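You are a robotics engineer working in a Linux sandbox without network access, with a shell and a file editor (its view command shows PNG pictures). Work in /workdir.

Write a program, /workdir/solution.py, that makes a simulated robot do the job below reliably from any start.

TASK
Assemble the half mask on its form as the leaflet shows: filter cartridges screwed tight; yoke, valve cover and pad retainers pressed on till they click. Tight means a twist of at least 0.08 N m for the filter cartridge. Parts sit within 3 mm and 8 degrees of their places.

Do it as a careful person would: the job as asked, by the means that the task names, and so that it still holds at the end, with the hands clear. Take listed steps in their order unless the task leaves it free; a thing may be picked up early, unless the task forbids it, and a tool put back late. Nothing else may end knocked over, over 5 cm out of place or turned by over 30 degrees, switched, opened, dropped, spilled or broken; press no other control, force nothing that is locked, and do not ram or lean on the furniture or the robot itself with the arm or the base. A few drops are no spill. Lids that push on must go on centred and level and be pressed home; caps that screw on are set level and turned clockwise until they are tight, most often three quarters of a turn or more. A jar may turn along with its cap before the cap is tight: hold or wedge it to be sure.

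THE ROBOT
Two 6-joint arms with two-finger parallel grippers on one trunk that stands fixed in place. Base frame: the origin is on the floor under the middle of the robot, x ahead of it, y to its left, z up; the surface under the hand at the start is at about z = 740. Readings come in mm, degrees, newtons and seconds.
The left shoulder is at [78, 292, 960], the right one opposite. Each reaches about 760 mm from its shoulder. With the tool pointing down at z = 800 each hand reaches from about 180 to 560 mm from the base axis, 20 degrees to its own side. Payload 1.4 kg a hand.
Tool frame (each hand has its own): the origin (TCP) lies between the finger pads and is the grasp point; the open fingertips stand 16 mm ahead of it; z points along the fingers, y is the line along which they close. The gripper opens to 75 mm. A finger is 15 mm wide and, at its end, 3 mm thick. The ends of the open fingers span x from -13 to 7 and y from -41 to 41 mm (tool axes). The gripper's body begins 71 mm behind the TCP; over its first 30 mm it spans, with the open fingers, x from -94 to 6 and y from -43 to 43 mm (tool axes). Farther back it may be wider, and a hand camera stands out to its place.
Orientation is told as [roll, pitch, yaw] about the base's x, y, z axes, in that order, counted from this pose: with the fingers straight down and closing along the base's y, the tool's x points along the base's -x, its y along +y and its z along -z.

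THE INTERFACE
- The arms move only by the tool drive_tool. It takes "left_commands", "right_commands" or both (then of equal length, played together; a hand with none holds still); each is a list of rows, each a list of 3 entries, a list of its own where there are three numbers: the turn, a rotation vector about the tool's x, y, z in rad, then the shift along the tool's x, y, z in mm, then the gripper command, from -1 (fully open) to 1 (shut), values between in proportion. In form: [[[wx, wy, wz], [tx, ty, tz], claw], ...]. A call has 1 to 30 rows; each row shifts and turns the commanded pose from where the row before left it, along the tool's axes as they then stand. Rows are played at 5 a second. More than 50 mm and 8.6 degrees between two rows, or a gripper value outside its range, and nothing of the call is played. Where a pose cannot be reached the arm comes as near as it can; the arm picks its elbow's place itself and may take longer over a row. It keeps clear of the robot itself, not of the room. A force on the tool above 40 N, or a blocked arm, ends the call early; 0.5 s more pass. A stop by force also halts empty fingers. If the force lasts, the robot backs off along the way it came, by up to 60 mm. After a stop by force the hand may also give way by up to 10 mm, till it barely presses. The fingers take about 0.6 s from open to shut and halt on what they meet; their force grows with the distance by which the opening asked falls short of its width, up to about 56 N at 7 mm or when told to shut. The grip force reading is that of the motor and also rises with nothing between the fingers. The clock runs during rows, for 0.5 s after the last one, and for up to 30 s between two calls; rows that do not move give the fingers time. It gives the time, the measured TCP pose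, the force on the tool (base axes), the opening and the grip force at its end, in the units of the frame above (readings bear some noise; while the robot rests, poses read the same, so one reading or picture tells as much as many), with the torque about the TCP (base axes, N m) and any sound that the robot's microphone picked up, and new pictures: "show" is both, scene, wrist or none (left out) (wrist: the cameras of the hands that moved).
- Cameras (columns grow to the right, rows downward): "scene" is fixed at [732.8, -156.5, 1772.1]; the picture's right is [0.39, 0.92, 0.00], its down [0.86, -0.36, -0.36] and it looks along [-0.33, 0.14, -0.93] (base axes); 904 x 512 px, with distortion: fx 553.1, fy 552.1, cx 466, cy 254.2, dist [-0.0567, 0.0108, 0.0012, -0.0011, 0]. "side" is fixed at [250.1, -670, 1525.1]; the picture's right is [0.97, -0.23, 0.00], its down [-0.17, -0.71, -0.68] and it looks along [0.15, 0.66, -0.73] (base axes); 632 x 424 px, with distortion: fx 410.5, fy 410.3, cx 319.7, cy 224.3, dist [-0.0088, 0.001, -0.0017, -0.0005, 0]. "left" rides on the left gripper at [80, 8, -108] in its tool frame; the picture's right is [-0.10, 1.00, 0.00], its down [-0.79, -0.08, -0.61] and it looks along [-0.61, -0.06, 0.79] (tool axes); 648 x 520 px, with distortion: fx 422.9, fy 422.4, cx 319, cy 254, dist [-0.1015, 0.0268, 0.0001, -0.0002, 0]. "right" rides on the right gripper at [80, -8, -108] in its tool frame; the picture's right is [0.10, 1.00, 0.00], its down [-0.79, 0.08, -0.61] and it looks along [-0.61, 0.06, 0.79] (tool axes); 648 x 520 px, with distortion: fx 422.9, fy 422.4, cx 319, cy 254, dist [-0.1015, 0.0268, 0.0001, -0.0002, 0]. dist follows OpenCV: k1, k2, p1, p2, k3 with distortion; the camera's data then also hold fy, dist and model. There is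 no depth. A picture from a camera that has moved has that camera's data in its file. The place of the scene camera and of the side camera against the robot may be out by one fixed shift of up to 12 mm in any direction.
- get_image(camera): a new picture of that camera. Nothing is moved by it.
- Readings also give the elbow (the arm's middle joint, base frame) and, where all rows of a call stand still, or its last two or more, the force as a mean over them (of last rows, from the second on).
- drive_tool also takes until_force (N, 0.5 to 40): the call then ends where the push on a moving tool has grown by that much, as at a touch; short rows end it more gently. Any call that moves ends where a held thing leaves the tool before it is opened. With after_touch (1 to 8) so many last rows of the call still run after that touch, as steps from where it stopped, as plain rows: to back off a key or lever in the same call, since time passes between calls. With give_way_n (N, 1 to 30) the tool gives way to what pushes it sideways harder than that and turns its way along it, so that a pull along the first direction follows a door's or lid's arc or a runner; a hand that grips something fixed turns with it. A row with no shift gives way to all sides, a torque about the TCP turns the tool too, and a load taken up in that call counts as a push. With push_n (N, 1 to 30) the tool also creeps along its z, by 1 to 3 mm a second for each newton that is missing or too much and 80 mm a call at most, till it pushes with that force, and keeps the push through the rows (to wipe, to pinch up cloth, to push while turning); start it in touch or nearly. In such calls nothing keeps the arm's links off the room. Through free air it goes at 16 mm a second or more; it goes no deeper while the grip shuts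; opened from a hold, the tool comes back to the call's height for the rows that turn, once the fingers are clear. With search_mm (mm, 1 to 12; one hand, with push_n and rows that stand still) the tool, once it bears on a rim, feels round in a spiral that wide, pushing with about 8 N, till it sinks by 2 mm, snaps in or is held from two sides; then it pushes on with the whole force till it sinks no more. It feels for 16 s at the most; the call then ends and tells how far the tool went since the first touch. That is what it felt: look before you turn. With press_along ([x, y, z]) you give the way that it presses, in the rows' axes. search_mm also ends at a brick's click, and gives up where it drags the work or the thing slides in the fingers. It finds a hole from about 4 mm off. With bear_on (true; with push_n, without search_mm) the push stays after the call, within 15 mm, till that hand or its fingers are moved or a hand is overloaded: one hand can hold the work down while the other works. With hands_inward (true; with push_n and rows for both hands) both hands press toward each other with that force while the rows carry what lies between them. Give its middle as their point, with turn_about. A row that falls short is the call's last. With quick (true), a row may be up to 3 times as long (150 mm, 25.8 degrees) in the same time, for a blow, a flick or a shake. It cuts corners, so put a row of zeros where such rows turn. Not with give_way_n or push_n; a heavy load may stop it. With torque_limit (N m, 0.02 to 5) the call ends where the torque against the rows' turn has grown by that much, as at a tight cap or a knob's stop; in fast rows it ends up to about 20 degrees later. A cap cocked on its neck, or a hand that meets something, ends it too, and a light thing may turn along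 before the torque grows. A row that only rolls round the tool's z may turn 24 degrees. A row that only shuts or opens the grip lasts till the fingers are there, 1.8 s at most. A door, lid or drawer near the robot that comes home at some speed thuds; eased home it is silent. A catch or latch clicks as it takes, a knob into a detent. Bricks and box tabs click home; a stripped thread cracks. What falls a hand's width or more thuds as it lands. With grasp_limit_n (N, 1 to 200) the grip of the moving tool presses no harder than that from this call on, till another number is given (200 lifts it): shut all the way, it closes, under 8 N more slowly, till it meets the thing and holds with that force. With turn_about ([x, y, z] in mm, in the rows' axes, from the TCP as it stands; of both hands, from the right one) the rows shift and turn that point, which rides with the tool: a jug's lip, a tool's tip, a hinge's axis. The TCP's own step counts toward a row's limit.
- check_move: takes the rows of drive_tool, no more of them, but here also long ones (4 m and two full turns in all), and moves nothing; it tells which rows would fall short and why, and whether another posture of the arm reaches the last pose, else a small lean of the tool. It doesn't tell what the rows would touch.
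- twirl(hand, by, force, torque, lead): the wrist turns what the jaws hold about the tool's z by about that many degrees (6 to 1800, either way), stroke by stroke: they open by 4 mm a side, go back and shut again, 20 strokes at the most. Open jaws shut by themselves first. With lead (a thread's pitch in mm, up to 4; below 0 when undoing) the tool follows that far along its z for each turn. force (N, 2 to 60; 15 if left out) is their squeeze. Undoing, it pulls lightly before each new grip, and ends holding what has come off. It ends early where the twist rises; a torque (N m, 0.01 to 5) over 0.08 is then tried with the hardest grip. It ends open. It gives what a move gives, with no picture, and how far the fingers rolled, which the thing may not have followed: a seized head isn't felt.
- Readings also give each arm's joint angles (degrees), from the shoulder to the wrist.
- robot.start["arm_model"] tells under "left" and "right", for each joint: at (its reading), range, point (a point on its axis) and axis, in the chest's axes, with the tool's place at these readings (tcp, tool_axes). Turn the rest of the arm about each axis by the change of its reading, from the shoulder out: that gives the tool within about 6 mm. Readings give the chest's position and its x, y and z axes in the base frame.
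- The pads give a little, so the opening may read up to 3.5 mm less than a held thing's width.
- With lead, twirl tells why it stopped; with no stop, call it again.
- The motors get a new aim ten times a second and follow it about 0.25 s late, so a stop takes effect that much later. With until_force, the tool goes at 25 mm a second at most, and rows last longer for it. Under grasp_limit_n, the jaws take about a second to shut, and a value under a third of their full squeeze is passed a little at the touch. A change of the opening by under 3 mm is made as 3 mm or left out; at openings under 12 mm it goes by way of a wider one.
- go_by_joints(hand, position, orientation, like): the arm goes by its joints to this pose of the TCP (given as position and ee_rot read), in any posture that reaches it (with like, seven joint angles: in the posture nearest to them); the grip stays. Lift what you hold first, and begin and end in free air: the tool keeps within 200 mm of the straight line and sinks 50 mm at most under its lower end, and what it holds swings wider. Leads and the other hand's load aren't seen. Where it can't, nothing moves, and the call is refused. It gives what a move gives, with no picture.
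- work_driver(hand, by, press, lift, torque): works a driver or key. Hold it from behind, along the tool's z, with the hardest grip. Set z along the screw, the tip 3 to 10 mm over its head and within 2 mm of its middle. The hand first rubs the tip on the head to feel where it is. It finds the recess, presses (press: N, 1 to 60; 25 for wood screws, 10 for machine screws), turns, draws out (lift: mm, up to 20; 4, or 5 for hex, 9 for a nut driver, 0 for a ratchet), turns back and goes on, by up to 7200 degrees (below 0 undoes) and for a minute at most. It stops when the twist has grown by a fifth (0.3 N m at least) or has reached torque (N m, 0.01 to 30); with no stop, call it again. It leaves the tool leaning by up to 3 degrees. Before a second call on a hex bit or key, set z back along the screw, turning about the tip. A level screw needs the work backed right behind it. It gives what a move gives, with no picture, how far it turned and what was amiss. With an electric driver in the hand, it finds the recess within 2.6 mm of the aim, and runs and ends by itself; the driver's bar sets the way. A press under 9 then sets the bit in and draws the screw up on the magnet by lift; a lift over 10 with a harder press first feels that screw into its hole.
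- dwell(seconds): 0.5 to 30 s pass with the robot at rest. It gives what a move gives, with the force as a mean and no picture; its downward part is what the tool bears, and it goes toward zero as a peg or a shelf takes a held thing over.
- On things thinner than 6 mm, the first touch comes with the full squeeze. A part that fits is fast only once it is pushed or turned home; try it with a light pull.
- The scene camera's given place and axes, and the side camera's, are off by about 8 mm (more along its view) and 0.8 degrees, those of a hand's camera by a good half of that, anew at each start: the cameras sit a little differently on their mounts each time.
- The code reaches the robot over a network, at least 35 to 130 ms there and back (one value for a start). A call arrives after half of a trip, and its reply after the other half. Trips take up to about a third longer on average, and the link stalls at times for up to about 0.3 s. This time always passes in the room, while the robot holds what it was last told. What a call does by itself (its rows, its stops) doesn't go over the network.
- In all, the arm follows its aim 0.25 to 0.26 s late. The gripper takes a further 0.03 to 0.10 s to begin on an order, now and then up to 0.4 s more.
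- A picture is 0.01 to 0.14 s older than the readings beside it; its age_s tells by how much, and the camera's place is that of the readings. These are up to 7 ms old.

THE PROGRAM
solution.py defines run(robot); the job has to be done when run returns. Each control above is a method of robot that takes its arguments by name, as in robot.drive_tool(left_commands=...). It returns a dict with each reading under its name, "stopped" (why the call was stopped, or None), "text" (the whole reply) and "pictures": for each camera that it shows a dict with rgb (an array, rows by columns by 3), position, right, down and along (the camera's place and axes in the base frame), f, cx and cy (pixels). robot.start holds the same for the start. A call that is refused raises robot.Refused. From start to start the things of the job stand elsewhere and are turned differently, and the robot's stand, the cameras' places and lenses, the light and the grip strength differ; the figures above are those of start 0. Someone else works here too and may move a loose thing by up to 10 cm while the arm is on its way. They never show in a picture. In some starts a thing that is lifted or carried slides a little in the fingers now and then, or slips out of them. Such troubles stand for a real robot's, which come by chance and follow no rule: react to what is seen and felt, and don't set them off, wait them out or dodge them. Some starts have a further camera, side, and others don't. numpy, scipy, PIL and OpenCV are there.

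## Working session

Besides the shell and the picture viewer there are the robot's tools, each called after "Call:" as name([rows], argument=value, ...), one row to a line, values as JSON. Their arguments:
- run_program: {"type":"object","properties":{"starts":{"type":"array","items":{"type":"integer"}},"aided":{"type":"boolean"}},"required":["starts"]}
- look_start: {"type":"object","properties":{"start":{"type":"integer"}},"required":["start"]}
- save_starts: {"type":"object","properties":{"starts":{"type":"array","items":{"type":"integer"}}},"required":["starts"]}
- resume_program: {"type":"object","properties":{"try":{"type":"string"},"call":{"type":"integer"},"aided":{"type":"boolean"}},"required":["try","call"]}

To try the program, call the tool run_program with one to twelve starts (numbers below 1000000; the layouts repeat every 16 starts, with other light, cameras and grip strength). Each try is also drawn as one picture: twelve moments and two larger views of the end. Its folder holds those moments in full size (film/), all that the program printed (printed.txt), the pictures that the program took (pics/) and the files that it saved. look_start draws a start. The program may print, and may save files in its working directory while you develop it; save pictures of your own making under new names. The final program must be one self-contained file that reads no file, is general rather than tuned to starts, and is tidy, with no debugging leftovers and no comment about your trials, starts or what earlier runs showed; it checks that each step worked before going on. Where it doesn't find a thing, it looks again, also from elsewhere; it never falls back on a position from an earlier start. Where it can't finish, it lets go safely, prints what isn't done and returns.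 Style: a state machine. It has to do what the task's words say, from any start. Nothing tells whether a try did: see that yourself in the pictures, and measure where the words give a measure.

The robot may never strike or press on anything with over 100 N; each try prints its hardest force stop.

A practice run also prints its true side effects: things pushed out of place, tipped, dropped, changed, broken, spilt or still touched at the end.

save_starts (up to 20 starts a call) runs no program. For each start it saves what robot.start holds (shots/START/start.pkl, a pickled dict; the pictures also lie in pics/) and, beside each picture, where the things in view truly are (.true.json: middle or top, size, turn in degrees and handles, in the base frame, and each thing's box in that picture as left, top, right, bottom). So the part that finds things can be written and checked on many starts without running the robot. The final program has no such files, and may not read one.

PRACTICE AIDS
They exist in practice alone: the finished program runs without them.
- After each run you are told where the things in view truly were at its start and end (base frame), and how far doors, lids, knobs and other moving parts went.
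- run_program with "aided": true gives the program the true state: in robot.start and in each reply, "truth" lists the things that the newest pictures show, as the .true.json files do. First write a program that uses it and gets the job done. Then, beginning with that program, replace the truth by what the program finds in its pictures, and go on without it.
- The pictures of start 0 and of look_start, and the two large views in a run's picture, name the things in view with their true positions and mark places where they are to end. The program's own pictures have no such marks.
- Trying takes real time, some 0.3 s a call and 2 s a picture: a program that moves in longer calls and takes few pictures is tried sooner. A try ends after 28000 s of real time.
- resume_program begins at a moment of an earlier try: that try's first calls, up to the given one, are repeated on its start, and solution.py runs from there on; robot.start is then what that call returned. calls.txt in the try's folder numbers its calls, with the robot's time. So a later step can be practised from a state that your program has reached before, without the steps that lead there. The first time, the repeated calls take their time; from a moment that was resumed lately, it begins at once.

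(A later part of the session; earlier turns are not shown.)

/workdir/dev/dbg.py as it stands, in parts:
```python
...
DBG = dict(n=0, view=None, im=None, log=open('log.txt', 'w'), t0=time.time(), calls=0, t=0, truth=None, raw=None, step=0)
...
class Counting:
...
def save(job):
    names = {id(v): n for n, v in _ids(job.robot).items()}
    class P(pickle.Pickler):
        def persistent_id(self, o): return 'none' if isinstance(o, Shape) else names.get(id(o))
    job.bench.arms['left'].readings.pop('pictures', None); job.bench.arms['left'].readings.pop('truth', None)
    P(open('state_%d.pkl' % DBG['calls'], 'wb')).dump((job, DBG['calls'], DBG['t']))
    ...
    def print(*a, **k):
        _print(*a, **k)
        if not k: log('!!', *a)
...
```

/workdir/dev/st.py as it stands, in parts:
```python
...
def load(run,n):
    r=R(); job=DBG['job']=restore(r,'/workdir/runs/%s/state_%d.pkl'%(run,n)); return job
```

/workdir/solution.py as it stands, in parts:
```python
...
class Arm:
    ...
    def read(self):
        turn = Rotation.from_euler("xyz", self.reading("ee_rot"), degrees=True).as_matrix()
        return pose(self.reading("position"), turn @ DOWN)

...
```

Call:
run_program(starts=[170,172,173,174,177,178,179,180,183,184,187,191], aided=true)

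```text
start 170: the program crashed; ended at 0 s after 0 calls; force stops 0; side effects: none; picture: runs/061_start170/film.png
truly, at the start (base frame, mm): mask facepiece middle [548.0, 155.0, 773.0], turned 33.0 degrees; inlet valve middle [468.0, 276.0, 748.0], turned -82.0 degrees; inlet valve middle [350.0, -117.0, 748.0], turned 149.0 degrees; outlet valve middle [413.0, 226.0, 748.0], turned -16.0 degrees; dust pad middle [664.0, -327.0, 745.0], turned -9.0 degrees; dust pad middle [437.0, -296.0, 745.0], turned 98.0 degrees; valve cover middle [333.0, 145.0, 752.0], turned -115.0 degrees; strap yoke middle [623.0, 300.0, 746.0], turned -36.0 degrees; filter cartridge middle [438.0, -179.0, 758.0], turned -155.0 degrees; pad retainer middle [431.0, -397.0, 747.0], turned 144.0 degrees; filter cartridge middle [438.0, -76.0, 758.0], turned 24.0 degrees; pad retainer middle [451.0, -537.0, 747.0], turned 179.0 degrees
truly, at the end (base frame, mm): mask facepiece middle [548.0, 155.0, 773.0], turned 33.0 degrees; inlet valve middle [468.0, 276.0, 748.0], turned -82.0 degrees; inlet valve middle [350.0, -117.0, 748.0], turned 149.0 degrees; outlet valve middle [413.0, 226.0, 748.0], turned -16.0 degrees; dust pad middle [664.0, -327.0, 745.0], turned -9.0 degrees; dust pad middle [437.0, -296.0, 745.0], turned 98.0 degrees; valve cover middle [333.0, 145.0, 752.0], turned -115.0 degrees; strap yoke middle [623.0, 300.0, 746.0], turned -36.0 degrees; filter cartridge middle [438.0, -179.0, 758.0], turned -155.0 degrees; pad retainer middle [431.0, -397.0, 747.0], turned 144.0 degrees; filter cartridge middle [438.0, -76.0, 758.0], turned 24.0 degrees; pad retainer middle [451.0, -537.0, 747.0], turned 179.0 degrees
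Traceback (most recent call last):
  File "solution.py", line 2484, in run
    save(job); seat = job.seat
    ~~~~^^^^^
  File "solution.py", line 2461, in save
    P(open('state_%d.pkl' % DBG['calls'], 'wb')).dump((job, DBG['calls'], DBG['t']))
    ~~~~~~~~~~~~~~~~~~~~~~~~~~~~~~~~~~~~~~~~~~~~~~~~~^^^^^^^^^^^^^^^^^^^^^^^^^^^^^^^
_pickle.PicklingError: Can't pickle <class '<run_path>.Trouble'>: import of module '<run_path>' failed

start 172: the program crashed; ended at 0 s after 0 calls; force stops 0; side effects: none; picture: runs/061_start172/film.png
truly, at the start (base frame, mm): mask facepiece middle [552.0, 253.0, 773.0], turned -40.0 degrees; inlet valve middle [388.0, 46.0, 748.0], turned 1.0 degrees; inlet valve middle [426.0, -7.0, 748.0], turned 156.0 degrees; outlet valve middle [329.0, 108.0, 748.0], turned 19.0 degrees; dust pad middle [688.0, -477.0, 745.0], turned -120.0 degrees; dust pad middle [654.0, -345.0, 745.0], turned -113.0 degrees; valve cover middle [462.0, 119.0, 752.0], turned -8.0 degrees; strap yoke middle [604.0, 414.0, 746.0], turned -9.0 degrees; filter cartridge middle [606.0, -200.0, 758.0], turned 12.0 degrees; pad retainer middle [501.0, -189.0, 747.0], turned -158.0 degrees; filter cartridge middle [310.0, -245.0, 758.0], turned -3.0 degrees; pad retainer middle [573.0, -332.0, 747.0], turned -176.0 degrees; yellow wedge middle [493.0, -609.0, 753.0], turned 180.0 degrees; red wedge middle [475.0, -722.0, 753.0], turned -3.0 degrees; red wedge middle [590.0, -609.0, 753.0], turned 0.0 degrees
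truly, at the end (base frame, mm): mask facepiece middle [552.0, 253.0, 773.0], turned -40.0 degrees; inlet valve middle [388.0, 46.0, 748.0], turned 1.0 degrees; inlet valve middle [426.0, -7.0, 748.0], turned 156.0 degrees; outlet valve middle [329.0, 108.0, 748.0], turned 19.0 degrees; dust pad middle [688.0, -477.0, 745.0], turned -120.0 degrees; dust pad middle [654.0, -345.0, 745.0], turned -113.0 degrees; valve cover middle [462.0, 119.0, 752.0], turned -8.0 degrees; strap yoke middle [604.0, 414.0, 746.0], turned -9.0 degrees; filter cartridge middle [606.0, -200.0, 758.0], turned 12.0 degrees; pad retainer middle [501.0, -189.0, 747.0], turned -158.0 degrees; filter cartridge middle [310.0, -245.0, 758.0], turned -3.0 degrees; pad retainer middle [573.0, -332.0, 747.0], turned -176.0 degrees; yellow wedge middle [493.0, -609.0, 753.0], turned 180.0 degrees; red wedge middle [475.0, -722.0, 753.0], turned -3.0 degrees; red wedge middle [590.0, -609.0, 753.0], turned 0.0 degrees
Traceback (most recent call last):
  File "solution.py", line 2484, in run
    save(job); seat = job.seat
    ~~~~^^^^^
  File "solution.py", line 2461, in save
    P(open('state_%d.pkl' % DBG['calls'], 'wb')).dump((job, DBG['calls'], DBG['t']))
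    ~~~~~~~~~~~~~~~~~~~~~~~~~~~~~~~~~~~~~~~~~~~~~~~~~^^^^^^^^^^^^^^^^^^^^^^^^^^^^^^^
_pickle.PicklingError: Can't pickle <class '<run_path>.Trouble'>: import of module '<run_path>' failed

start 173: the program crashed; ended at 0 s after 0 calls; force stops 0; side effects: none; picture: runs/061_start173/film.png
truly, at the start (base frame, mm): mask facepiece middle [603.0, 138.0, 773.0], turned 111.0 degrees; inlet valve middle [397.0, 167.0, 748.0], turned -103.0 degrees; inlet valve middle [299.0, 114.0, 748.0], turned 46.0 degrees; outlet valve middle [569.0, 252.0, 748.0], turned 147.0 degrees; dust pad middle [366.0, -353.0, 745.0], turned -71.0 degrees; dust pad middle [470.0, -385.0, 745.0], turned 20.0 degrees; valve cover middle [501.0, 351.0, 752.0], turned -120.0 degrees; strap yoke middle [463.0, 45.0, 746.0], turned -118.0 degrees; filter cartridge middle [465.0, -238.0, 758.0], turned -53.0 degrees; pad retainer middle [308.0, -182.0, 747.0], turned 152.0 degrees; filter cartridge middle [375.0, -34.0, 758.0], turned 165.0 degrees; pad retainer middle [624.0, -316.0, 747.0], turned 80.0 degrees
truly, at the end (base frame, mm): mask facepiece middle [603.0, 138.0, 773.0], turned 111.0 degrees; inlet valve middle [397.0, 167.0, 748.0], turned -103.0 degrees; inlet valve middle [299.0, 114.0, 748.0], turned 46.0 degrees; outlet valve middle [569.0, 252.0, 748.0], turned 147.0 degrees; dust pad middle [366.0, -353.0, 745.0], turned -71.0 degrees; dust pad middle [470.0, -385.0, 745.0], turned 20.0 degrees; valve cover middle [501.0, 351.0, 752.0], turned -120.0 degrees; strap yoke middle [463.0, 45.0, 746.0], turned -118.0 degrees; filter cartridge middle [465.0, -238.0, 758.0], turned -53.0 degrees; pad retainer middle [308.0, -182.0, 747.0], turned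 152.0 degrees; filter cartridge middle [375.0, -34.0, 758.0], turned 165.0 degrees; pad retainer middle [624.0, -316.0, 747.0], turned 80.0 degrees
Traceback (most recent call last):
  File "solution.py", line 2484, in run
    save(job); seat = job.seat
    ~~~~^^^^^
  File "solution.py", line 2461, in save
    P(open('state_%d.pkl' % DBG['calls'], 'wb')).dump((job, DBG['calls'], DBG['t']))
    ~~~~~~~~~~~~~~~~~~~~~~~~~~~~~~~~~~~~~~~~~~~~~~~~~^^^^^^^^^^^^^^^^^^^^^^^^^^^^^^^
_pickle.PicklingError: Can't pickle <class '<run_path>.Trouble'>: import of module '<run_path>' failed

start 174: the program crashed; ended at 0 s after 0 calls; force stops 0; side effects: none; picture: runs/061_start174/film.png
truly, at the start (base frame, mm): mask facepiece middle [381.0, 169.0, 773.0], turned -22.0 degrees; inlet valve middle [516.0, 225.0, 748.0], turned -171.0 degrees; inlet valve middle [560.0, -41.0, 748.0], turned -68.0 degrees; outlet valve middle [695.0, 475.0, 748.0], turned 32.0 degrees; dust pad middle [495.0, -74.0, 745.0], turned 173.0 degrees; dust pad middle [244.0, -157.0, 745.0], turned -17.0 degrees; valve cover middle [544.0, 394.0, 752.0], turned 111.0 degrees; strap yoke middle [533.0, 314.0, 746.0], turned -23.0 degrees; filter cartridge middle [474.0, -226.0, 758.0], turned -111.0 degrees; pad retainer middle [335.0, -117.0, 747.0], turned 58.0 degrees; filter cartridge middle [741.0, -185.0, 758.0], turned -122.0 degrees; pad retainer middle [336.0, -309.0, 747.0], turned -28.0 degrees; yellow wedge middle [493.0, -509.0, 753.0], turned 180.0 degrees; red wedge middle [475.0, -622.0, 753.0], turned -3.0 degrees; red wedge middle [590.0, -509.0, 753.0], turned 0.0 degrees; purple wedge middle [608.0, -623.0, 753.0], turned 177.0 degrees
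truly, at the end (base frame, mm): mask facepiece middle [381.0, 169.0, 773.0], turned -22.0 degrees; inlet valve middle [516.0, 225.0, 748.0], turned -171.0 degrees; inlet valve middle [560.0, -41.0, 748.0], turned -68.0 degrees; outlet valve middle [695.0, 475.0, 748.0], turned 32.0 degrees; dust pad middle [495.0, -74.0, 745.0], turned 173.0 degrees; dust pad middle [244.0, -157.0, 745.0], turned -17.0 degrees; valve cover middle [544.0, 394.0, 752.0], turned 111.0 degrees; strap yoke middle [533.0, 314.0, 746.0], turned -23.0 degrees; filter cartridge middle [474.0, -226.0, 758.0], turned -111.0 degrees; pad retainer middle [335.0, -117.0, 747.0], turned 58.0 degrees; filter cartridge middle [741.0, -185.0, 758.0], turned -122.0 degrees; pad retainer middle [336.0, -309.0, 747.0], turned -28.0 degrees; yellow wedge middle [493.0, -509.0, 753.0], turned 180.0 degrees; red wedge middle [475.0, -622.0, 753.0], turned -3.0 degrees; red wedge middle [590.0, -509.0, 753.0], turned 0.0 degrees; purple wedge middle [608.0, -623.0, 753.0], turned 177.0 degrees
Traceback (most recent call last):
  File "solution.py", line 2484, in run
    save(job); seat = job.seat
    ~~~~^^^^^
  File "solution.py", line 2461, in save
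    P(open('state_%d.pkl' % DBG['calls'], 'wb')).dump((job, DBG['calls'], DBG['t']))
    ~~~~~~~~~~~~~~~~~~~~~~~~~~~~~~~~~~~~~~~~~~~~~~~~~^^^^^^^^^^^^^^^^^^^^^^^^^^^^^^^
_pickle.PicklingError: Can't pickle <class '<run_path>.Trouble'>: import of module '<run_path>' failed

start 177: the program crashed; ended at 0 s after 0 calls; force stops 0; side effects: none; picture: runs/061_start177/film.png
truly, at the start (base frame, mm): mask facepiece middle [506.0, 289.0, 773.0], turned -43.0 degrees; inlet valve middle [543.0, 38.0, 748.0], turned -155.0 degrees; inlet valve middle [643.0, -25.0, 748.0], turned -124.0 degrees; outlet valve middle [573.0, 127.0, 748.0], turned -45.0 degrees; dust pad middle [560.0, -311.0, 745.0], turned -152.0 degrees; dust pad middle [270.0, -260.0, 745.0], turned -14.0 degrees; valve cover middle [272.0, 78.0, 752.0], turned -111.0 degrees; strap yoke middle [624.0, 222.0, 746.0], turned -95.0 degrees; filter cartridge middle [457.0, -241.0, 758.0], turned -162.0 degrees; pad retainer middle [462.0, -346.0, 747.0], turned 83.0 degrees; filter cartridge middle [359.0, -166.0, 758.0], turned -68.0 degrees; pad retainer middle [465.0, -464.0, 747.0], turned -10.0 degrees
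truly, at the end (base frame, mm): mask facepiece middle [506.0, 289.0, 773.0], turned -43.0 degrees; inlet valve middle [543.0, 38.0, 748.0], turned -155.0 degrees; inlet valve middle [643.0, -25.0, 748.0], turned -124.0 degrees; outlet valve middle [573.0, 127.0, 748.0], turned -45.0 degrees; dust pad middle [560.0, -311.0, 745.0], turned -152.0 degrees; dust pad middle [270.0, -260.0, 745.0], turned -14.0 degrees; valve cover middle [272.0, 78.0, 752.0], turned -111.0 degrees; strap yoke middle [624.0, 222.0, 746.0], turned -95.0 degrees; filter cartridge middle [457.0, -241.0, 758.0], turned -162.0 degrees; pad retainer middle [462.0, -346.0, 747.0], turned 83.0 degrees; filter cartridge middle [359.0, -166.0, 758.0], turned -68.0 degrees; pad retainer middle [465.0, -464.0, 747.0], turned -10.0 degrees
Traceback (most recent call last):
  File "solution.py", line 2484, in run
    save(job); seat = job.seat
    ~~~~^^^^^
  File "solution.py", line 2461, in save
    P(open('state_%d.pkl' % DBG['calls'], 'wb')).dump((job, DBG['calls'], DBG['t']))
    ~~~~~~~~~~~~~~~~~~~~~~~~~~~~~~~~~~~~~~~~~~~~~~~~~^^^^^^^^^^^^^^^^^^^^^^^^^^^^^^^
_pickle.PicklingError: Can't pickle <class '<run_path>.Trouble'>: import of module '<run_path>' failed

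start 178: the program crashed; ended at 0 s after 0 calls; force stops 0; side effects: none; picture: runs/061_start178/film.png
truly, at the start (base frame, mm): mask facepiece middle [633.0, 300.0, 773.0], turned 149.0 degrees; inlet valve middle [327.0, 161.0, 748.0], turned -161.0 degrees; inlet valve middle [446.0, 60.0, 748.0], turned 131.0 degrees; outlet valve middle [335.0, -32.0, 748.0], turned -93.0 degrees; dust pad middle [288.0, -360.0, 745.0], turned -158.0 degrees; dust pad middle [359.0, -157.0, 745.0], turned -48.0 degrees; valve cover middle [373.0, 268.0, 752.0], turned 112.0 degrees; strap yoke middle [429.0, -10.0, 746.0], turned -168.0 degrees; filter cartridge middle [326.0, -487.0, 758.0], turned -140.0 degrees; pad retainer middle [625.0, -466.0, 747.0], turned -179.0 degrees; filter cartridge middle [360.0, -580.0, 758.0], turned -178.0 degrees; pad retainer middle [575.0, -328.0, 747.0], turned 55.0 degrees
truly, at the end (base frame, mm): mask facepiece middle [633.0, 300.0, 773.0], turned 149.0 degrees; inlet valve middle [327.0, 161.0, 748.0], turned -161.0 degrees; inlet valve middle [446.0, 60.0, 748.0], turned 131.0 degrees; outlet valve middle [335.0, -32.0, 748.0], turned -93.0 degrees; dust pad middle [288.0, -360.0, 745.0], turned -158.0 degrees; dust pad middle [359.0, -157.0, 745.0], turned -48.0 degrees; valve cover middle [373.0, 268.0, 752.0], turned 112.0 degrees; strap yoke middle [429.0, -10.0, 746.0], turned -168.0 degrees; filter cartridge middle [326.0, -487.0, 758.0], turned -140.0 degrees; pad retainer middle [625.0, -466.0, 747.0], turned -179.0 degrees; filter cartridge middle [360.0, -580.0, 758.0], turned -178.0 degrees; pad retainer middle [575.0, -328.0, 747.0], turned 55.0 degrees
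Traceback (most recent call last):
  File "solution.py", line 2484, in run
    save(job); seat = job.seat
    ~~~~^^^^^
  File "solution.py", line 2461, in save
    P(open('state_%d.pkl' % DBG['calls'], 'wb')).dump((job, DBG['calls'], DBG['t']))
    ~~~~~~~~~~~~~~~~~~~~~~~~~~~~~~~~~~~~~~~~~~~~~~~~~^^^^^^^^^^^^^^^^^^^^^^^^^^^^^^^
_pickle.PicklingError: Can't pickle <class '<run_path>.Trouble'>: import of module '<run_path>' failed

start 179: the program crashed; ended at 0 s after 0 calls; force stops 0; side effects: none; picture: runs/061_start179/film.png
truly, at the start (base frame, mm): mask facepiece middle [572.0, 56.0, 773.0], turned -156.0 degrees; inlet valve middle [638.0, 265.0, 748.0], turned 142.0 degrees; inlet valve middle [495.0, -227.0, 748.0], turned 132.0 degrees; outlet valve middle [521.0, 258.0, 748.0], turned 155.0 degrees; dust pad middle [389.0, -171.0, 745.0], turned -22.0 degrees; dust pad middle [330.0, -295.0, 745.0], turned -136.0 degrees; valve cover middle [322.0, 153.0, 752.0], turned 65.0 degrees; strap yoke middle [683.0, 183.0, 746.0], turned -162.0 degrees; filter cartridge middle [571.0, -432.0, 758.0], turned -112.0 degrees; pad retainer middle [513.0, -299.0, 747.0], turned 121.0 degrees; filter cartridge middle [368.0, -75.0, 758.0], turned -174.0 degrees; pad retainer middle [729.0, -427.0, 747.0], turned -69.0 degrees; yellow wedge middle [493.0, -709.0, 753.0], turned 180.0 degrees
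truly, at the end (base frame, mm): mask facepiece middle [572.0, 56.0, 773.0], turned -156.0 degrees; inlet valve middle [638.0, 265.0, 748.0], turned 142.0 degrees; inlet valve middle [495.0, -227.0, 748.0], turned 132.0 degrees; outlet valve middle [521.0, 258.0, 748.0], turned 155.0 degrees; dust pad middle [389.0, -171.0, 745.0], turned -22.0 degrees; dust pad middle [330.0, -295.0, 745.0], turned -136.0 degrees; valve cover middle [322.0, 153.0, 752.0], turned 65.0 degrees; strap yoke middle [683.0, 183.0, 746.0], turned -162.0 degrees; filter cartridge middle [571.0, -432.0, 758.0], turned -112.0 degrees; pad retainer middle [513.0, -299.0, 747.0], turned 121.0 degrees; filter cartridge middle [368.0, -75.0, 758.0], turned -174.0 degrees; pad retainer middle [729.0, -427.0, 747.0], turned -69.0 degrees; yellow wedge middle [493.0, -709.0, 753.0], turned 180.0 degrees
Traceback (most recent call last):
  File "solution.py", line 2484, in run
    save(job); seat = job.seat
    ~~~~^^^^^
  File "solution.py", line 2461, in save
    P(open('state_%d.pkl' % DBG['calls'], 'wb')).dump((job, DBG['calls'], DBG['t']))
    ~~~~~~~~~~~~~~~~~~~~~~~~~~~~~~~~~~~~~~~~~~~~~~~~~^^^^^^^^^^^^^^^^^^^^^^^^^^^^^^^
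_pickle.PicklingError: Can't pickle <class '<run_path>.Trouble'>: import of module '<run_path>' failed

start 180: the program crashed; ended at 0 s after 0 calls; force stops 0; side effects: none; picture: runs/061_start180/film.png
truly, at the start (base frame, mm): mask facepiece middle [514.0, 201.0, 773.0], turned 164.0 degrees; inlet valve middle [670.0, 222.0, 748.0], turned -19.0 degrees; inlet valve middle [364.0, 174.0, 748.0], turned -176.0 degrees; outlet valve middle [526.0, 342.0, 748.0], turned 57.0 degrees; dust pad middle [352.0, 17.0, 745.0], turned -83.0 degrees; dust pad middle [501.0, -179.0, 745.0], turned 177.0 degrees; valve cover middle [579.0, 382.0, 752.0], turned 178.0 degrees; strap yoke middle [757.0, 355.0, 746.0], turned -67.0 degrees; filter cartridge middle [432.0, 52.0, 758.0], turned -171.0 degrees; pad retainer middle [493.0, -420.0, 747.0], turned 139.0 degrees; filter cartridge middle [407.0, -175.0, 758.0], turned -44.0 degrees; pad retainer middle [774.0, -307.0, 747.0], turned 93.0 degrees
truly, at the end (base frame, mm): mask facepiece middle [514.0, 201.0, 773.0], turned 164.0 degrees; inlet valve middle [670.0, 222.0, 748.0], turned -19.0 degrees; inlet valve middle [364.0, 174.0, 748.0], turned -176.0 degrees; outlet valve middle [526.0, 342.0, 748.0], turned 57.0 degrees; dust pad middle [352.0, 17.0, 745.0], turned -83.0 degrees; dust pad middle [501.0, -179.0, 745.0], turned 177.0 degrees; valve cover middle [579.0, 382.0, 752.0], turned 178.0 degrees; strap yoke middle [757.0, 355.0, 746.0], turned -67.0 degrees; filter cartridge middle [432.0, 52.0, 758.0], turned -171.0 degrees; pad retainer middle [493.0, -420.0, 747.0], turned 139.0 degrees; filter cartridge middle [407.0, -175.0, 758.0], turned -44.0 degrees;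 pad retainer middle [774.0, -307.0, 747.0], turned 93.0 degrees
Traceback (most recent call last):
  File "solution.py", line 2484, in run
    save(job); seat = job.seat
    ~~~~^^^^^
  File "solution.py", line 2461, in save
    P(open('state_%d.pkl' % DBG['calls'], 'wb')).dump((job, DBG['calls'], DBG['t']))
    ~~~~~~~~~~~~~~~~~~~~~~~~~~~~~~~~~~~~~~~~~~~~~~~~~^^^^^^^^^^^^^^^^^^^^^^^^^^^^^^^
_pickle.PicklingError: Can't pickle <class '<run_path>.Trouble'>: import of module '<run_path>' failed

start 183: the program crashed; ended at 0 s after 0 calls; force stops 0; side effects: none; picture: runs/061_start183/film.png
truly, at the start (base frame, mm): mask facepiece middle [614.0, 17.0, 773.0], turned 180.0 degrees; inlet valve middle [453.0, 62.0, 748.0], turned -72.0 degrees; inlet valve middle [404.0, -163.0, 748.0], turned -98.0 degrees; outlet valve middle [460.0, 116.0, 748.0], turned -98.0 degrees; dust pad middle [378.0, -573.0, 745.0], turned 83.0 degrees; dust pad middle [476.0, -323.0, 745.0], turned 143.0 degrees; valve cover middle [387.0, 79.0, 752.0], turned -154.0 degrees; strap yoke middle [710.0, 213.0, 746.0], turned 143.0 degrees; filter cartridge middle [431.0, -15.0, 758.0], turned -99.0 degrees; pad retainer middle [395.0, -411.0, 747.0], turned 106.0 degrees; filter cartridge middle [388.0, -266.0, 758.0], turned 74.0 degrees; pad retainer middle [653.0, -435.0, 747.0], turned 107.0 degrees
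truly, at the end (base frame, mm): mask facepiece middle [614.0, 17.0, 773.0], turned 180.0 degrees; inlet valve middle [453.0, 62.0, 748.0], turned -72.0 degrees; inlet valve middle [404.0, -163.0, 748.0], turned -98.0 degrees; outlet valve middle [460.0, 116.0, 748.0], turned -98.0 degrees; dust pad middle [378.0, -573.0, 745.0], turned 83.0 degrees; dust pad middle [476.0, -323.0, 745.0], turned 143.0 degrees; valve cover middle [387.0, 79.0, 752.0], turned -154.0 degrees; strap yoke middle [710.0, 213.0, 746.0], turned 143.0 degrees; filter cartridge middle [431.0, -15.0, 758.0], turned -99.0 degrees; pad retainer middle [395.0, -411.0, 747.0], turned 106.0 degrees; filter cartridge middle [388.0, -266.0, 758.0], turned 74.0 degrees; pad retainer middle [653.0, -435.0, 747.0], turned 107.0 degrees
Traceback (most recent call last):
  File "solution.py", line 2484, in run
    save(job); seat = job.seat
    ~~~~^^^^^
  File "solution.py", line 2461, in save
    P(open('state_%d.pkl' % DBG['calls'], 'wb')).dump((job, DBG['calls'], DBG['t']))
    ~~~~~~~~~~~~~~~~~~~~~~~~~~~~~~~~~~~~~~~~~~~~~~~~~^^^^^^^^^^^^^^^^^^^^^^^^^^^^^^^
_pickle.PicklingError: Can't pickle <class '<run_path>.Trouble'>: import of module '<run_path>' failed

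start 184: the program crashed; ended at 0 s after 0 calls; force stops 0; side effects: none; picture: runs/061_start184/film.png
truly, at the start (base frame, mm): mask facepiece middle [717.0, 336.0, 773.0], turned 65.0 degrees; inlet valve middle [597.0, 337.0, 748.0], turned 170.0 degrees; inlet valve middle [557.0, -199.0, 748.0], turned -86.0 degrees; outlet valve middle [520.0, 314.0, 748.0], turned 155.0 degrees; dust pad middle [486.0, -162.0, 745.0], turned -86.0 degrees; dust pad middle [337.0, -211.0, 745.0], turned 47.0 degrees; valve cover middle [532.0, 428.0, 752.0], turned -58.0 degrees; strap yoke middle [228.0, 97.0, 746.0], turned -140.0 degrees; filter cartridge middle [392.0, -98.0, 758.0], turned -154.0 degrees; pad retainer middle [418.0, -362.0, 747.0], turned 50.0 degrees; filter cartridge middle [375.0, -3.0, 758.0], turned -35.0 degrees; pad retainer middle [716.0, -327.0, 747.0], turned -121.0 degrees; yellow wedge middle [493.0, -609.0, 753.0], turned 180.0 degrees; red wedge middle [590.0, -609.0, 753.0], turned 0.0 degrees; red wedge middle [475.0, -722.0, 753.0], turned -3.0 degrees
truly, at the end (base frame, mm): mask facepiece middle [717.0, 336.0, 773.0], turned 65.0 degrees; inlet valve middle [597.0, 337.0, 748.0], turned 170.0 degrees; inlet valve middle [557.0, -199.0, 748.0], turned -86.0 degrees; outlet valve middle [520.0, 314.0, 748.0], turned 155.0 degrees; dust pad middle [486.0, -162.0, 745.0], turned -86.0 degrees; dust pad middle [337.0, -211.0, 745.0], turned 47.0 degrees; valve cover middle [532.0, 428.0, 752.0], turned -58.0 degrees; strap yoke middle [228.0, 97.0, 746.0], turned -140.0 degrees; filter cartridge middle [392.0, -98.0, 758.0], turned -154.0 degrees; pad retainer middle [418.0, -362.0, 747.0], turned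 50.0 degrees; filter cartridge middle [375.0, -3.0, 758.0], turned -35.0 degrees; pad retainer middle [716.0, -327.0, 747.0], turned -121.0 degrees; yellow wedge middle [493.0, -609.0, 753.0], turned 180.0 degrees; red wedge middle [590.0, -609.0, 753.0], turned 0.0 degrees; red wedge middle [475.0, -722.0, 753.0], turned -3.0 degrees
Traceback (most recent call last):
  File "solution.py", line 2484, in run
    save(job); seat = job.seat
    ~~~~^^^^^
  File "solution.py", line 2461, in save
    P(open('state_%d.pkl' % DBG['calls'], 'wb')).dump((job, DBG['calls'], DBG['t']))
    ~~~~~~~~~~~~~~~~~~~~~~~~~~~~~~~~~~~~~~~~~~~~~~~~~^^^^^^^^^^^^^^^^^^^^^^^^^^^^^^^
_pickle.PicklingError: Can't pickle <class '<run_path>.Trouble'>: import of module '<run_path>' failed

start 187: the program crashed; ended at 0 s after 0 calls; force stops 0; side effects: none; picture: runs/061_start187/film.png
truly, at the start (base frame, mm): mask facepiece middle [697.0, 179.0, 773.0], turned 113.0 degrees; inlet valve middle [464.0, 195.0, 748.0], turned 40.0 degrees; inlet valve middle [630.0, 49.0, 748.0], turned -33.0 degrees; outlet valve middle [475.0, -31.0, 748.0], turned -152.0 degrees; dust pad middle [378.0, -490.0, 745.0], turned -99.0 degrees; dust pad middle [677.0, -515.0, 745.0], turned -138.0 degrees; valve cover middle [370.0, -96.0, 752.0], turned -88.0 degrees; strap yoke middle [448.0, 79.0, 746.0], turned 14.0 degrees; filter cartridge middle [369.0, -586.0, 758.0], turned -81.0 degrees; pad retainer middle [400.0, -281.0, 747.0], turned 78.0 degrees; filter cartridge middle [517.0, -492.0, 758.0], turned -83.0 degrees; pad retainer middle [543.0, -342.0, 747.0], turned 27.0 degrees
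truly, at the end (base frame, mm): mask facepiece middle [697.0, 179.0, 773.0], turned 113.0 degrees; inlet valve middle [464.0, 195.0, 748.0], turned 40.0 degrees; inlet valve middle [630.0, 49.0, 748.0], turned -33.0 degrees; outlet valve middle [475.0, -31.0, 748.0], turned -152.0 degrees; dust pad middle [378.0, -490.0, 745.0], turned -99.0 degrees; dust pad middle [677.0, -515.0, 745.0], turned -138.0 degrees; valve cover middle [370.0, -96.0, 752.0], turned -88.0 degrees; strap yoke middle [448.0, 79.0, 746.0], turned 14.0 degrees; filter cartridge middle [369.0, -586.0, 758.0], turned -81.0 degrees; pad retainer middle [400.0, -281.0, 747.0], turned 78.0 degrees; filter cartridge middle [517.0, -492.0, 758.0], turned -83.0 degrees; pad retainer middle [543.0, -342.0, 747.0], turned 27.0 degrees
Traceback (most recent call last):
  File "solution.py", line 2484, in run
    save(job); seat = job.seat
    ~~~~^^^^^
  File "solution.py", line 2461, in save
    P(open('state_%d.pkl' % DBG['calls'], 'wb')).dump((job, DBG['calls'], DBG['t']))
    ~~~~~~~~~~~~~~~~~~~~~~~~~~~~~~~~~~~~~~~~~~~~~~~~~^^^^^^^^^^^^^^^^^^^^^^^^^^^^^^^
_pickle.PicklingError: Can't pickle <class '<run_path>.Trouble'>: import of module '<run_path>' failed

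start 191: the program crashed; ended at 0 s after 0 calls; force stops 0; side effects: none; picture: runs/061_start191/film.png
truly, at the start (base frame, mm): mask facepiece middle [318.0, -46.0, 773.0], turned 35.0 degrees; inlet valve middle [733.0, 323.0, 748.0], turned -65.0 degrees; inlet valve middle [470.0, 241.0, 748.0], turned 160.0 degrees; outlet valve middle [496.0, 116.0, 748.0], turned -102.0 degrees; dust pad middle [503.0, -476.0, 745.0], turned -107.0 degrees; dust pad middle [619.0, -178.0, 745.0], turned -67.0 degrees; valve cover middle [678.0, 16.0, 752.0], turned 29.0 degrees; strap yoke middle [370.0, 209.0, 746.0], turned 169.0 degrees; filter cartridge middle [744.0, -292.0, 758.0], turned -34.0 degrees; pad retainer middle [479.0, -184.0, 747.0], turned -32.0 degrees; filter cartridge middle [379.0, -254.0, 758.0], turned -136.0 degrees; pad retainer middle [415.0, -356.0, 747.0], turned -65.0 degrees
truly, at the end (base frame, mm): mask facepiece middle [318.0, -46.0, 773.0], turned 35.0 degrees; inlet valve middle [733.0, 323.0, 748.0], turned -65.0 degrees; inlet valve middle [470.0, 241.0, 748.0], turned 160.0 degrees; outlet valve middle [496.0, 116.0, 748.0], turned -102.0 degrees; dust pad middle [503.0, -476.0, 745.0], turned -107.0 degrees; dust pad middle [619.0, -178.0, 745.0], turned -67.0 degrees; valve cover middle [678.0, 16.0, 752.0], turned 29.0 degrees; strap yoke middle [370.0, 209.0, 746.0], turned 169.0 degrees; filter cartridge middle [744.0, -292.0, 758.0], turned -34.0 degrees; pad retainer middle [479.0, -184.0, 747.0], turned -32.0 degrees; filter cartridge middle [379.0, -254.0, 758.0], turned -136.0 degrees; pad retainer middle [415.0, -356.0, 747.0], turned -65.0 degrees
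Traceback (most recent call last):
  File "solution.py", line 2484, in run
    save(job); seat = job.seat
    ~~~~^^^^^
  File "solution.py", line 2461, in save
    P(open('state_%d.pkl' % DBG['calls'], 'wb')).dump((job, DBG['calls'], DBG['t']))
    ~~~~~~~~~~~~~~~~~~~~~~~~~~~~~~~~~~~~~~~~~~~~~~~~~^^^^^^^^^^^^^^^^^^^^^^^^^^^^^^^
_pickle.PicklingError: Can't pickle <class '<run_path>.Trouble'>: import of module '<run_path>' failed
```

```bash
cd /workdir/dev; cat dbg.py; cat cfg.py; cat build.sh; cat st.py; grep -n "mishaps" src/*.py
```

```text
# ---- debugging hooks (development only)
import pickle, time, io, traceback, os
np.set_printoptions(suppress=True, precision=2, linewidth=220)
DBG = dict(n=0, view=None, im=None, log=open('log.txt', 'w'), t0=time.time(), calls=0, t=0, truth=None, raw=None, step=0)
RESUME, STOP_AFTER = None, None
def log(*a):
    print(*a, file=DBG['log']); DBG['log'].flush()
def _flush():
    if DBG['im'] is not None: cv2.imwrite('v%03d.jpg' % (DBG['n'] - 1), DBG['im'][::-1, ::-1, ::-1], [1, 80])
    DBG['im'] = None
_view = Arm.view
def view_(self):
    _flush(); v = _view(self); raw = DBG['raw']
    v.n = DBG['n']; DBG['n'] += 1; DBG['view'] = v
    DBG['im'] = cv2.resize((255 * (v.rgb / 255).clip(0, 1) ** .7).astype(np.uint8), None, fx=2, fy=2, interpolation=cv2.INTER_CUBIC)
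    data = dict(raw['pictures'][self.hand]); rgb = data.pop('rgb')
    pickle.dump(dict(data=data, call=DBG['calls'], eye=self.eye, mount=self.mount, width=self.width, hand=self.hand, truth=raw.get('truth'), in_hand=self.in_hand, load=self.load and self.load.kind.name, tool=self.seen_tool(), gripped=self.gripped, room=(self.room.state.copy(), self.room.cover.astype(np.float32)),
                     things=[(t.kind.name, t.state) for t in DBG['job'].bench.things]), open('v%03d.pkl' % v.n, 'wb'))
    return v
Arm.view = view_
_fit = Fit.__init__
def fit_(self, picture, shape, *a, **k):
    _fit(self, picture, shape, *a, **k); DBG['fit'] = self
Fit.__init__ = fit_
def draw(f):
    if f.count and DBG['im'] is not None:
        for q, h in zip(f.outline.pixels, f.hits):
            cv2.circle(DBG['im'], tuple(np.rint((q * 2 + .5) * 4).astype(int)), 4, (0, 255, 0) if h > .5 else (255, 0, 0), -1, cv2.LINE_AA, 2)
def fs(r=None): f = r or DBG['fit']; draw(f); return 's %.2f n %d sur %.1f' % (f.score, f.count, getattr(f, 'surprise', 0))
_see = Bench.see
def see_(self, arm, view, thing, *a, **k):
    r = _see(self, arm, view, thing, *a, **k)
    log('    v%03d see' % view.n, thing.kind.name, 'OK' if r else 'FAIL', fs(), 'at', thing.place[:3, 3].round(1), '%.1f' % yaw_of(thing.place), 'drift', (arm.seen_tool()[:3, 3] - arm.tool[:3, 3]).round(1)); return r
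Bench.see = see_
_sl = Bench.see_load
def sl_(self, arm, view, *a, **k):
    old = arm.in_hand.copy(); r = _sl(self, arm, view, *a, **k)
    log('    v%03d load' % view.n, arm.load.kind.name, 'OK' if r else 'FAIL', fs(r), 'moved', (arm.in_hand[:3, 3] - old[:3, 3]).round(1), (rotvec(arm.in_hand @ inv(old)) / DEG).round(1), 'w %.1f' % arm.width); return r
Bench.see_load = sl_
_jump = Arm.jump
def jump_(self, T):
    try: _jump(self, T)
    finally:
        d = (self.seen_tool() - T)[:3, 3]; DBG.setdefault('jumps', open('jumps.txt', 'w') if 'jumps' not in DBG else None)
        print(DBG['calls'], self.hand, self.settled, *T[:3, 3].round(1), *d.round(2), *self.bias[3:].round(2), *self.q.round(2), self.load.kind.weight if self.load else -1, file=DBG['jumps'], flush=True)
        if np.abs(d).max() > 6: log('      jump miss', d.round(1), 'F', self.reading('force'))
Arm.jump = jump_
_settle = Arm.settle
def settle_(self, T, point=TIP, *a, **k):
    n = self.settled; r = _settle(self, T, point, *a, **k); log('      settle', self.settled - n, (apply(self.seen_tool(), point) - apply(T, point)).round(1)); return r
Arm.settle = settle_
def _moved(name):
    f = getattr(Arm, name)
    def g(self, *a, **k):
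        T = self.read; r = f(self, *a, **k); d = (self.read - T)[:3, 3]
        if np.abs(d).max() > .7: log('      ' + name, np.round(a, 1), 'moved', d.round(1))
        return r
    setattr(Arm, name, g)
_moved('grip'); _moved('relax')
_work = Arm.work
def work_(self, steps, *a, **k):
    r = _work(self, steps, *a, **k); log('      work', len(steps), np.round(steps[-1][1], 1), 'F', self.reading('force'), 'T', self.reading('wrist_torque'), 'az %.0f' % yaw_of(self.tool @ pose(turn=DOWN)), r); return r
Arm.work = work_
_sight = Job.sight
def sight_(self, **k):
    E = _sight(self, **k); log('   sight', E[:3, 3], (rotvec(E) / DEG).round(1)); return E
Job.sight = sight_
_measure = Job.measure
def measure_(self, seat, *a):
    E = _measure(self, seat, *a); log('   measure', seat.kind.name, None if E is None else E[:3, 3]); return E
Job.measure = measure_
_fa = Bench.fit_anyhow
def fa_(self, arm, view, thing, middle):
    r = _fa(self, arm, view, thing, middle); log('    v%03d anyhow' % view.n, middle.round(), '-> %.2f' % r[0], apply(r[1], thing.kind.middle).round(), 'lean %.0f' % lean_of(r[1]), '|', short(DBG['truth'])); return r
Bench.fit_anyhow = fa_
def short(T=None, near=None):
    T = T or DBG['truth'] or []
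    return ' '.join('%s:%d,%d,%d/%d/%d' % (''.join(w[:3] for w in t['name'].split()), *t['centre'], t['yaw'], t['tilt']) for t in T if t['centre'][2] > 768 or t['tilt'] > 3)
class Counting:
    def __init__(self, robot): self.r = robot; self.start = robot.start; self.Refused = robot.Refused
    def __getattr__(self, name):
        f = getattr(self.r, name)
        def g(**k):
            try: r = f(**k)
            except self.Refused as e: log('  REFUSED', name, e); raise
            DBG['calls'] += 1; DBG['raw'] = r; DBG['t'] = r.get('t', DBG['t'])
            if r.get('pictures'): DBG['truth'] = r.get('truth')
            if r.get('stopped'): log('  t=%.0f c%d STOPPED' % (DBG['t'], DBG['calls']), r['stopped'])
            extra = {k: v for k, v in r.items() if k not in ('pictures', 'text', 'truth', 't', 'stopped', 'stops so far', 'taken') and not k.startswith(('left_', 'right_', 'chest', 'left joints', 'right joints'))}
            if extra and (r.get('stopped') or list(extra) != DBG.get('extra') or 'heard' in extra): log('  t=%.0f c%d reply' % (DBG['t'], DBG['calls']), extra)
            DBG['extra'] = list(extra)
            return r
        return g
def _ids(robot):
    ids = {'robot': robot}
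    for n, v in globals().items():
        if isinstance(v, Kind) or isinstance(v, type) and n in ('Job', 'Bench', 'Arm', 'Map', 'Thing', 'Seat', 'Carry', 'State'): ids[n] = v
    ids.update({'State.' + s.name: s for s in State}); return ids
def save(job):
    names = {id(v): n for n, v in _ids(job.robot).items()}
    class P(pickle.Pickler):
        def persistent_id(self, o): return 'none' if isinstance(o, Shape) else names.get(id(o))
    job.bench.arms['left'].readings.pop('pictures', None); job.bench.arms['left'].readings.pop('truth', None)
    P(open('state_%d.pkl' % DBG['calls'], 'wb')).dump((job, DBG['calls'], DBG['t']))
def restore(robot, path):
    ids = dict(_ids(robot), none=None)
    class U(pickle.Unpickler):
        def persistent_load(self, n): return ids[n]
    job, DBG['calls'], DBG['t'] = U(open(path, 'rb')).load()
    robot.start = dict(pickle.load(open('/workdir/shots/0/start.pkl', 'rb'))); fresh = Job(robot)
    for o, f in [(job, fresh), (job.bench, fresh.bench), *zip(job.seats, fresh.seats), *zip(job.bench.arms.values(), fresh.bench.arms.values()), *zip(job.bench.things, fresh.bench.things)]:
        for k, v in vars(f).items():
            if k not in vars(o) or isinstance(o, Seat) and k in ('local', 'mouth', 'rest', 'within', 'span', 'leans'): setattr(o, k, v)
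    for a in job.bench.arms.values():
        if a.load: a.shapes = [a.load.kind.shape.squashed(a.in_hand[1, :3], share) for share in np.arange(1, 0.999 - a.load.kind.softness, -0.025)]
    return job
_print = print
def run(robot):
    global print
    def print(*a, **k):
        _print(*a, **k)
        if not k: log('!!', *a)
    robot = Counting(robot)
    job = DBG['job'] = restore(robot, RESUME) if RESUME else Job(robot)
    if RESUME and job.state is State.FETCH: job.state = State.CHOOSE
    while job.state is not State.END:
        save(job); seat = job.seat
        log('== c%d t%.0f wall %.0f cpu %.0f' % (DBG['calls'], DBG['t'], time.time() - DBG['t0'], time.process_time()), job.state.name, seat and seat.kind.name, job.arm and job.arm.hand, '|', short())
        state = job.state
        try: job.step()
        except Exception: log(traceback.format_exc()); _flush(); raise
        _flush()
        if state is State.CHOOSE and job.state is State.FETCH:
            c, k = job.carry, job.thing.kind; log('  plan', k.name, job.thing.place[:2, 3], '%.1f' % c.score, c.arm.hand, 'tilt %.0f' % (np.arctan2(-c.grip[2, 0], -c.grip[2, 2]) / DEG), 'w', c.width, job.thing.state, '%.0f' % lean_of(job.thing.place), 'spot', None if c.spot is None else c.spot[:2, 3])
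        if state is State.SURVEY: log('  things', ' | '.join('%s %s %d,%d' % (t.kind.name[:6], t.state[:3], *t.place[:2, 3]) for t in job.bench.things), 'clutter', len(job.bench.clutter or []))
        if state is State.CALIBRATE: log('  offsets', job.bench.room.state[:19], [a.eye[:3, 3] for a in job.bench.arms.values()])
        if STOP_AFTER and STOP_AFTER(job): break
    log('== end c%d t%.0f wall %.0f' % (DBG['calls'], DBG['t'], time.time() - DBG['t0']), 'done', sum(s.done for s in job.seats), 'troubles', [s.troubles for s in job.seats])
STOP_AFTER = lambda job: job.seat and job.seat.troubles > 8
#!/bin/bash
# usage: build.sh extra.py ...   (concatenates src + extras)
cd /workdir/dev; cat src/s*.py "$@" > ../solution.py; python -c "import ast;ast.parse(open('/workdir/solution.py').read())"
# offline state loader: from st import *; job = load('043_start7', 74)
import glob,pickle,os,sys
os.makedirs('/tmp/st',exist_ok=True); _cwd=os.getcwd(); os.chdir('/tmp/st')
exec(''.join(open(f).read() for f in sorted(glob.glob(os.environ.get('SRC','/workdir/dev/src')+'/s*.py'))+['/workdir/dev/dbg.py']))
os.chdir(_cwd)
class R:
    start=None; Refused=RuntimeError
def load(run,n):
    r=R(); job=DBG['job']=restore(r,'/workdir/runs/%s/state_%d.pkl'%(run,n)); return job
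src/s90_job.py:32:        self.robot, self.mishaps = robot, (Trouble, ValueError, robot.Refused)
src/s90_job.py:46:        except self.mishaps as trouble:
src/s90_job.py:436:            except self.mishaps as trouble:
```

```bash
cd /workdir/dev; python - <<'E'
s=open('dbg.py').read()
s=s.replace("""    P(open('state_%d.pkl' % DBG['calls'], 'wb')).dump((job, DBG['calls'], DBG['t']))
""","""    mishaps = vars(job).pop('mishaps')
    try: P(open('state_%d.pkl' % DBG['calls'], 'wb')).dump((job, DBG['calls'], DBG['t']))
    finally: job.mishaps = mishaps
""")
open('dbg.py','w').write(s)
E
ls /workdir/runs/060_start160/state_* | head -3
python - <<'E'
from st import *
import glob,re
n=sorted(int(re.findall(r'state_(\d+)',f)[0]) for f in glob.glob('/workdir/runs/060_start160/state_*'))[5]
job=load('060_start160',n)
os.chdir('/tmp/st'); save(job); print(job.mishaps, n)
E
./build.sh dbg.py cfg.py; wc ../solution.py
```

```text
/workdir/runs/060_start160/state_0.pkl
/workdir/runs/060_start160/state_120.pkl
/workdir/runs/060_start160/state_121.pkl
(<class 'st.Trouble'>, <class 'ValueError'>, <class 'RuntimeError'>) 56
  2498  16112 128875 ../solution.py
```

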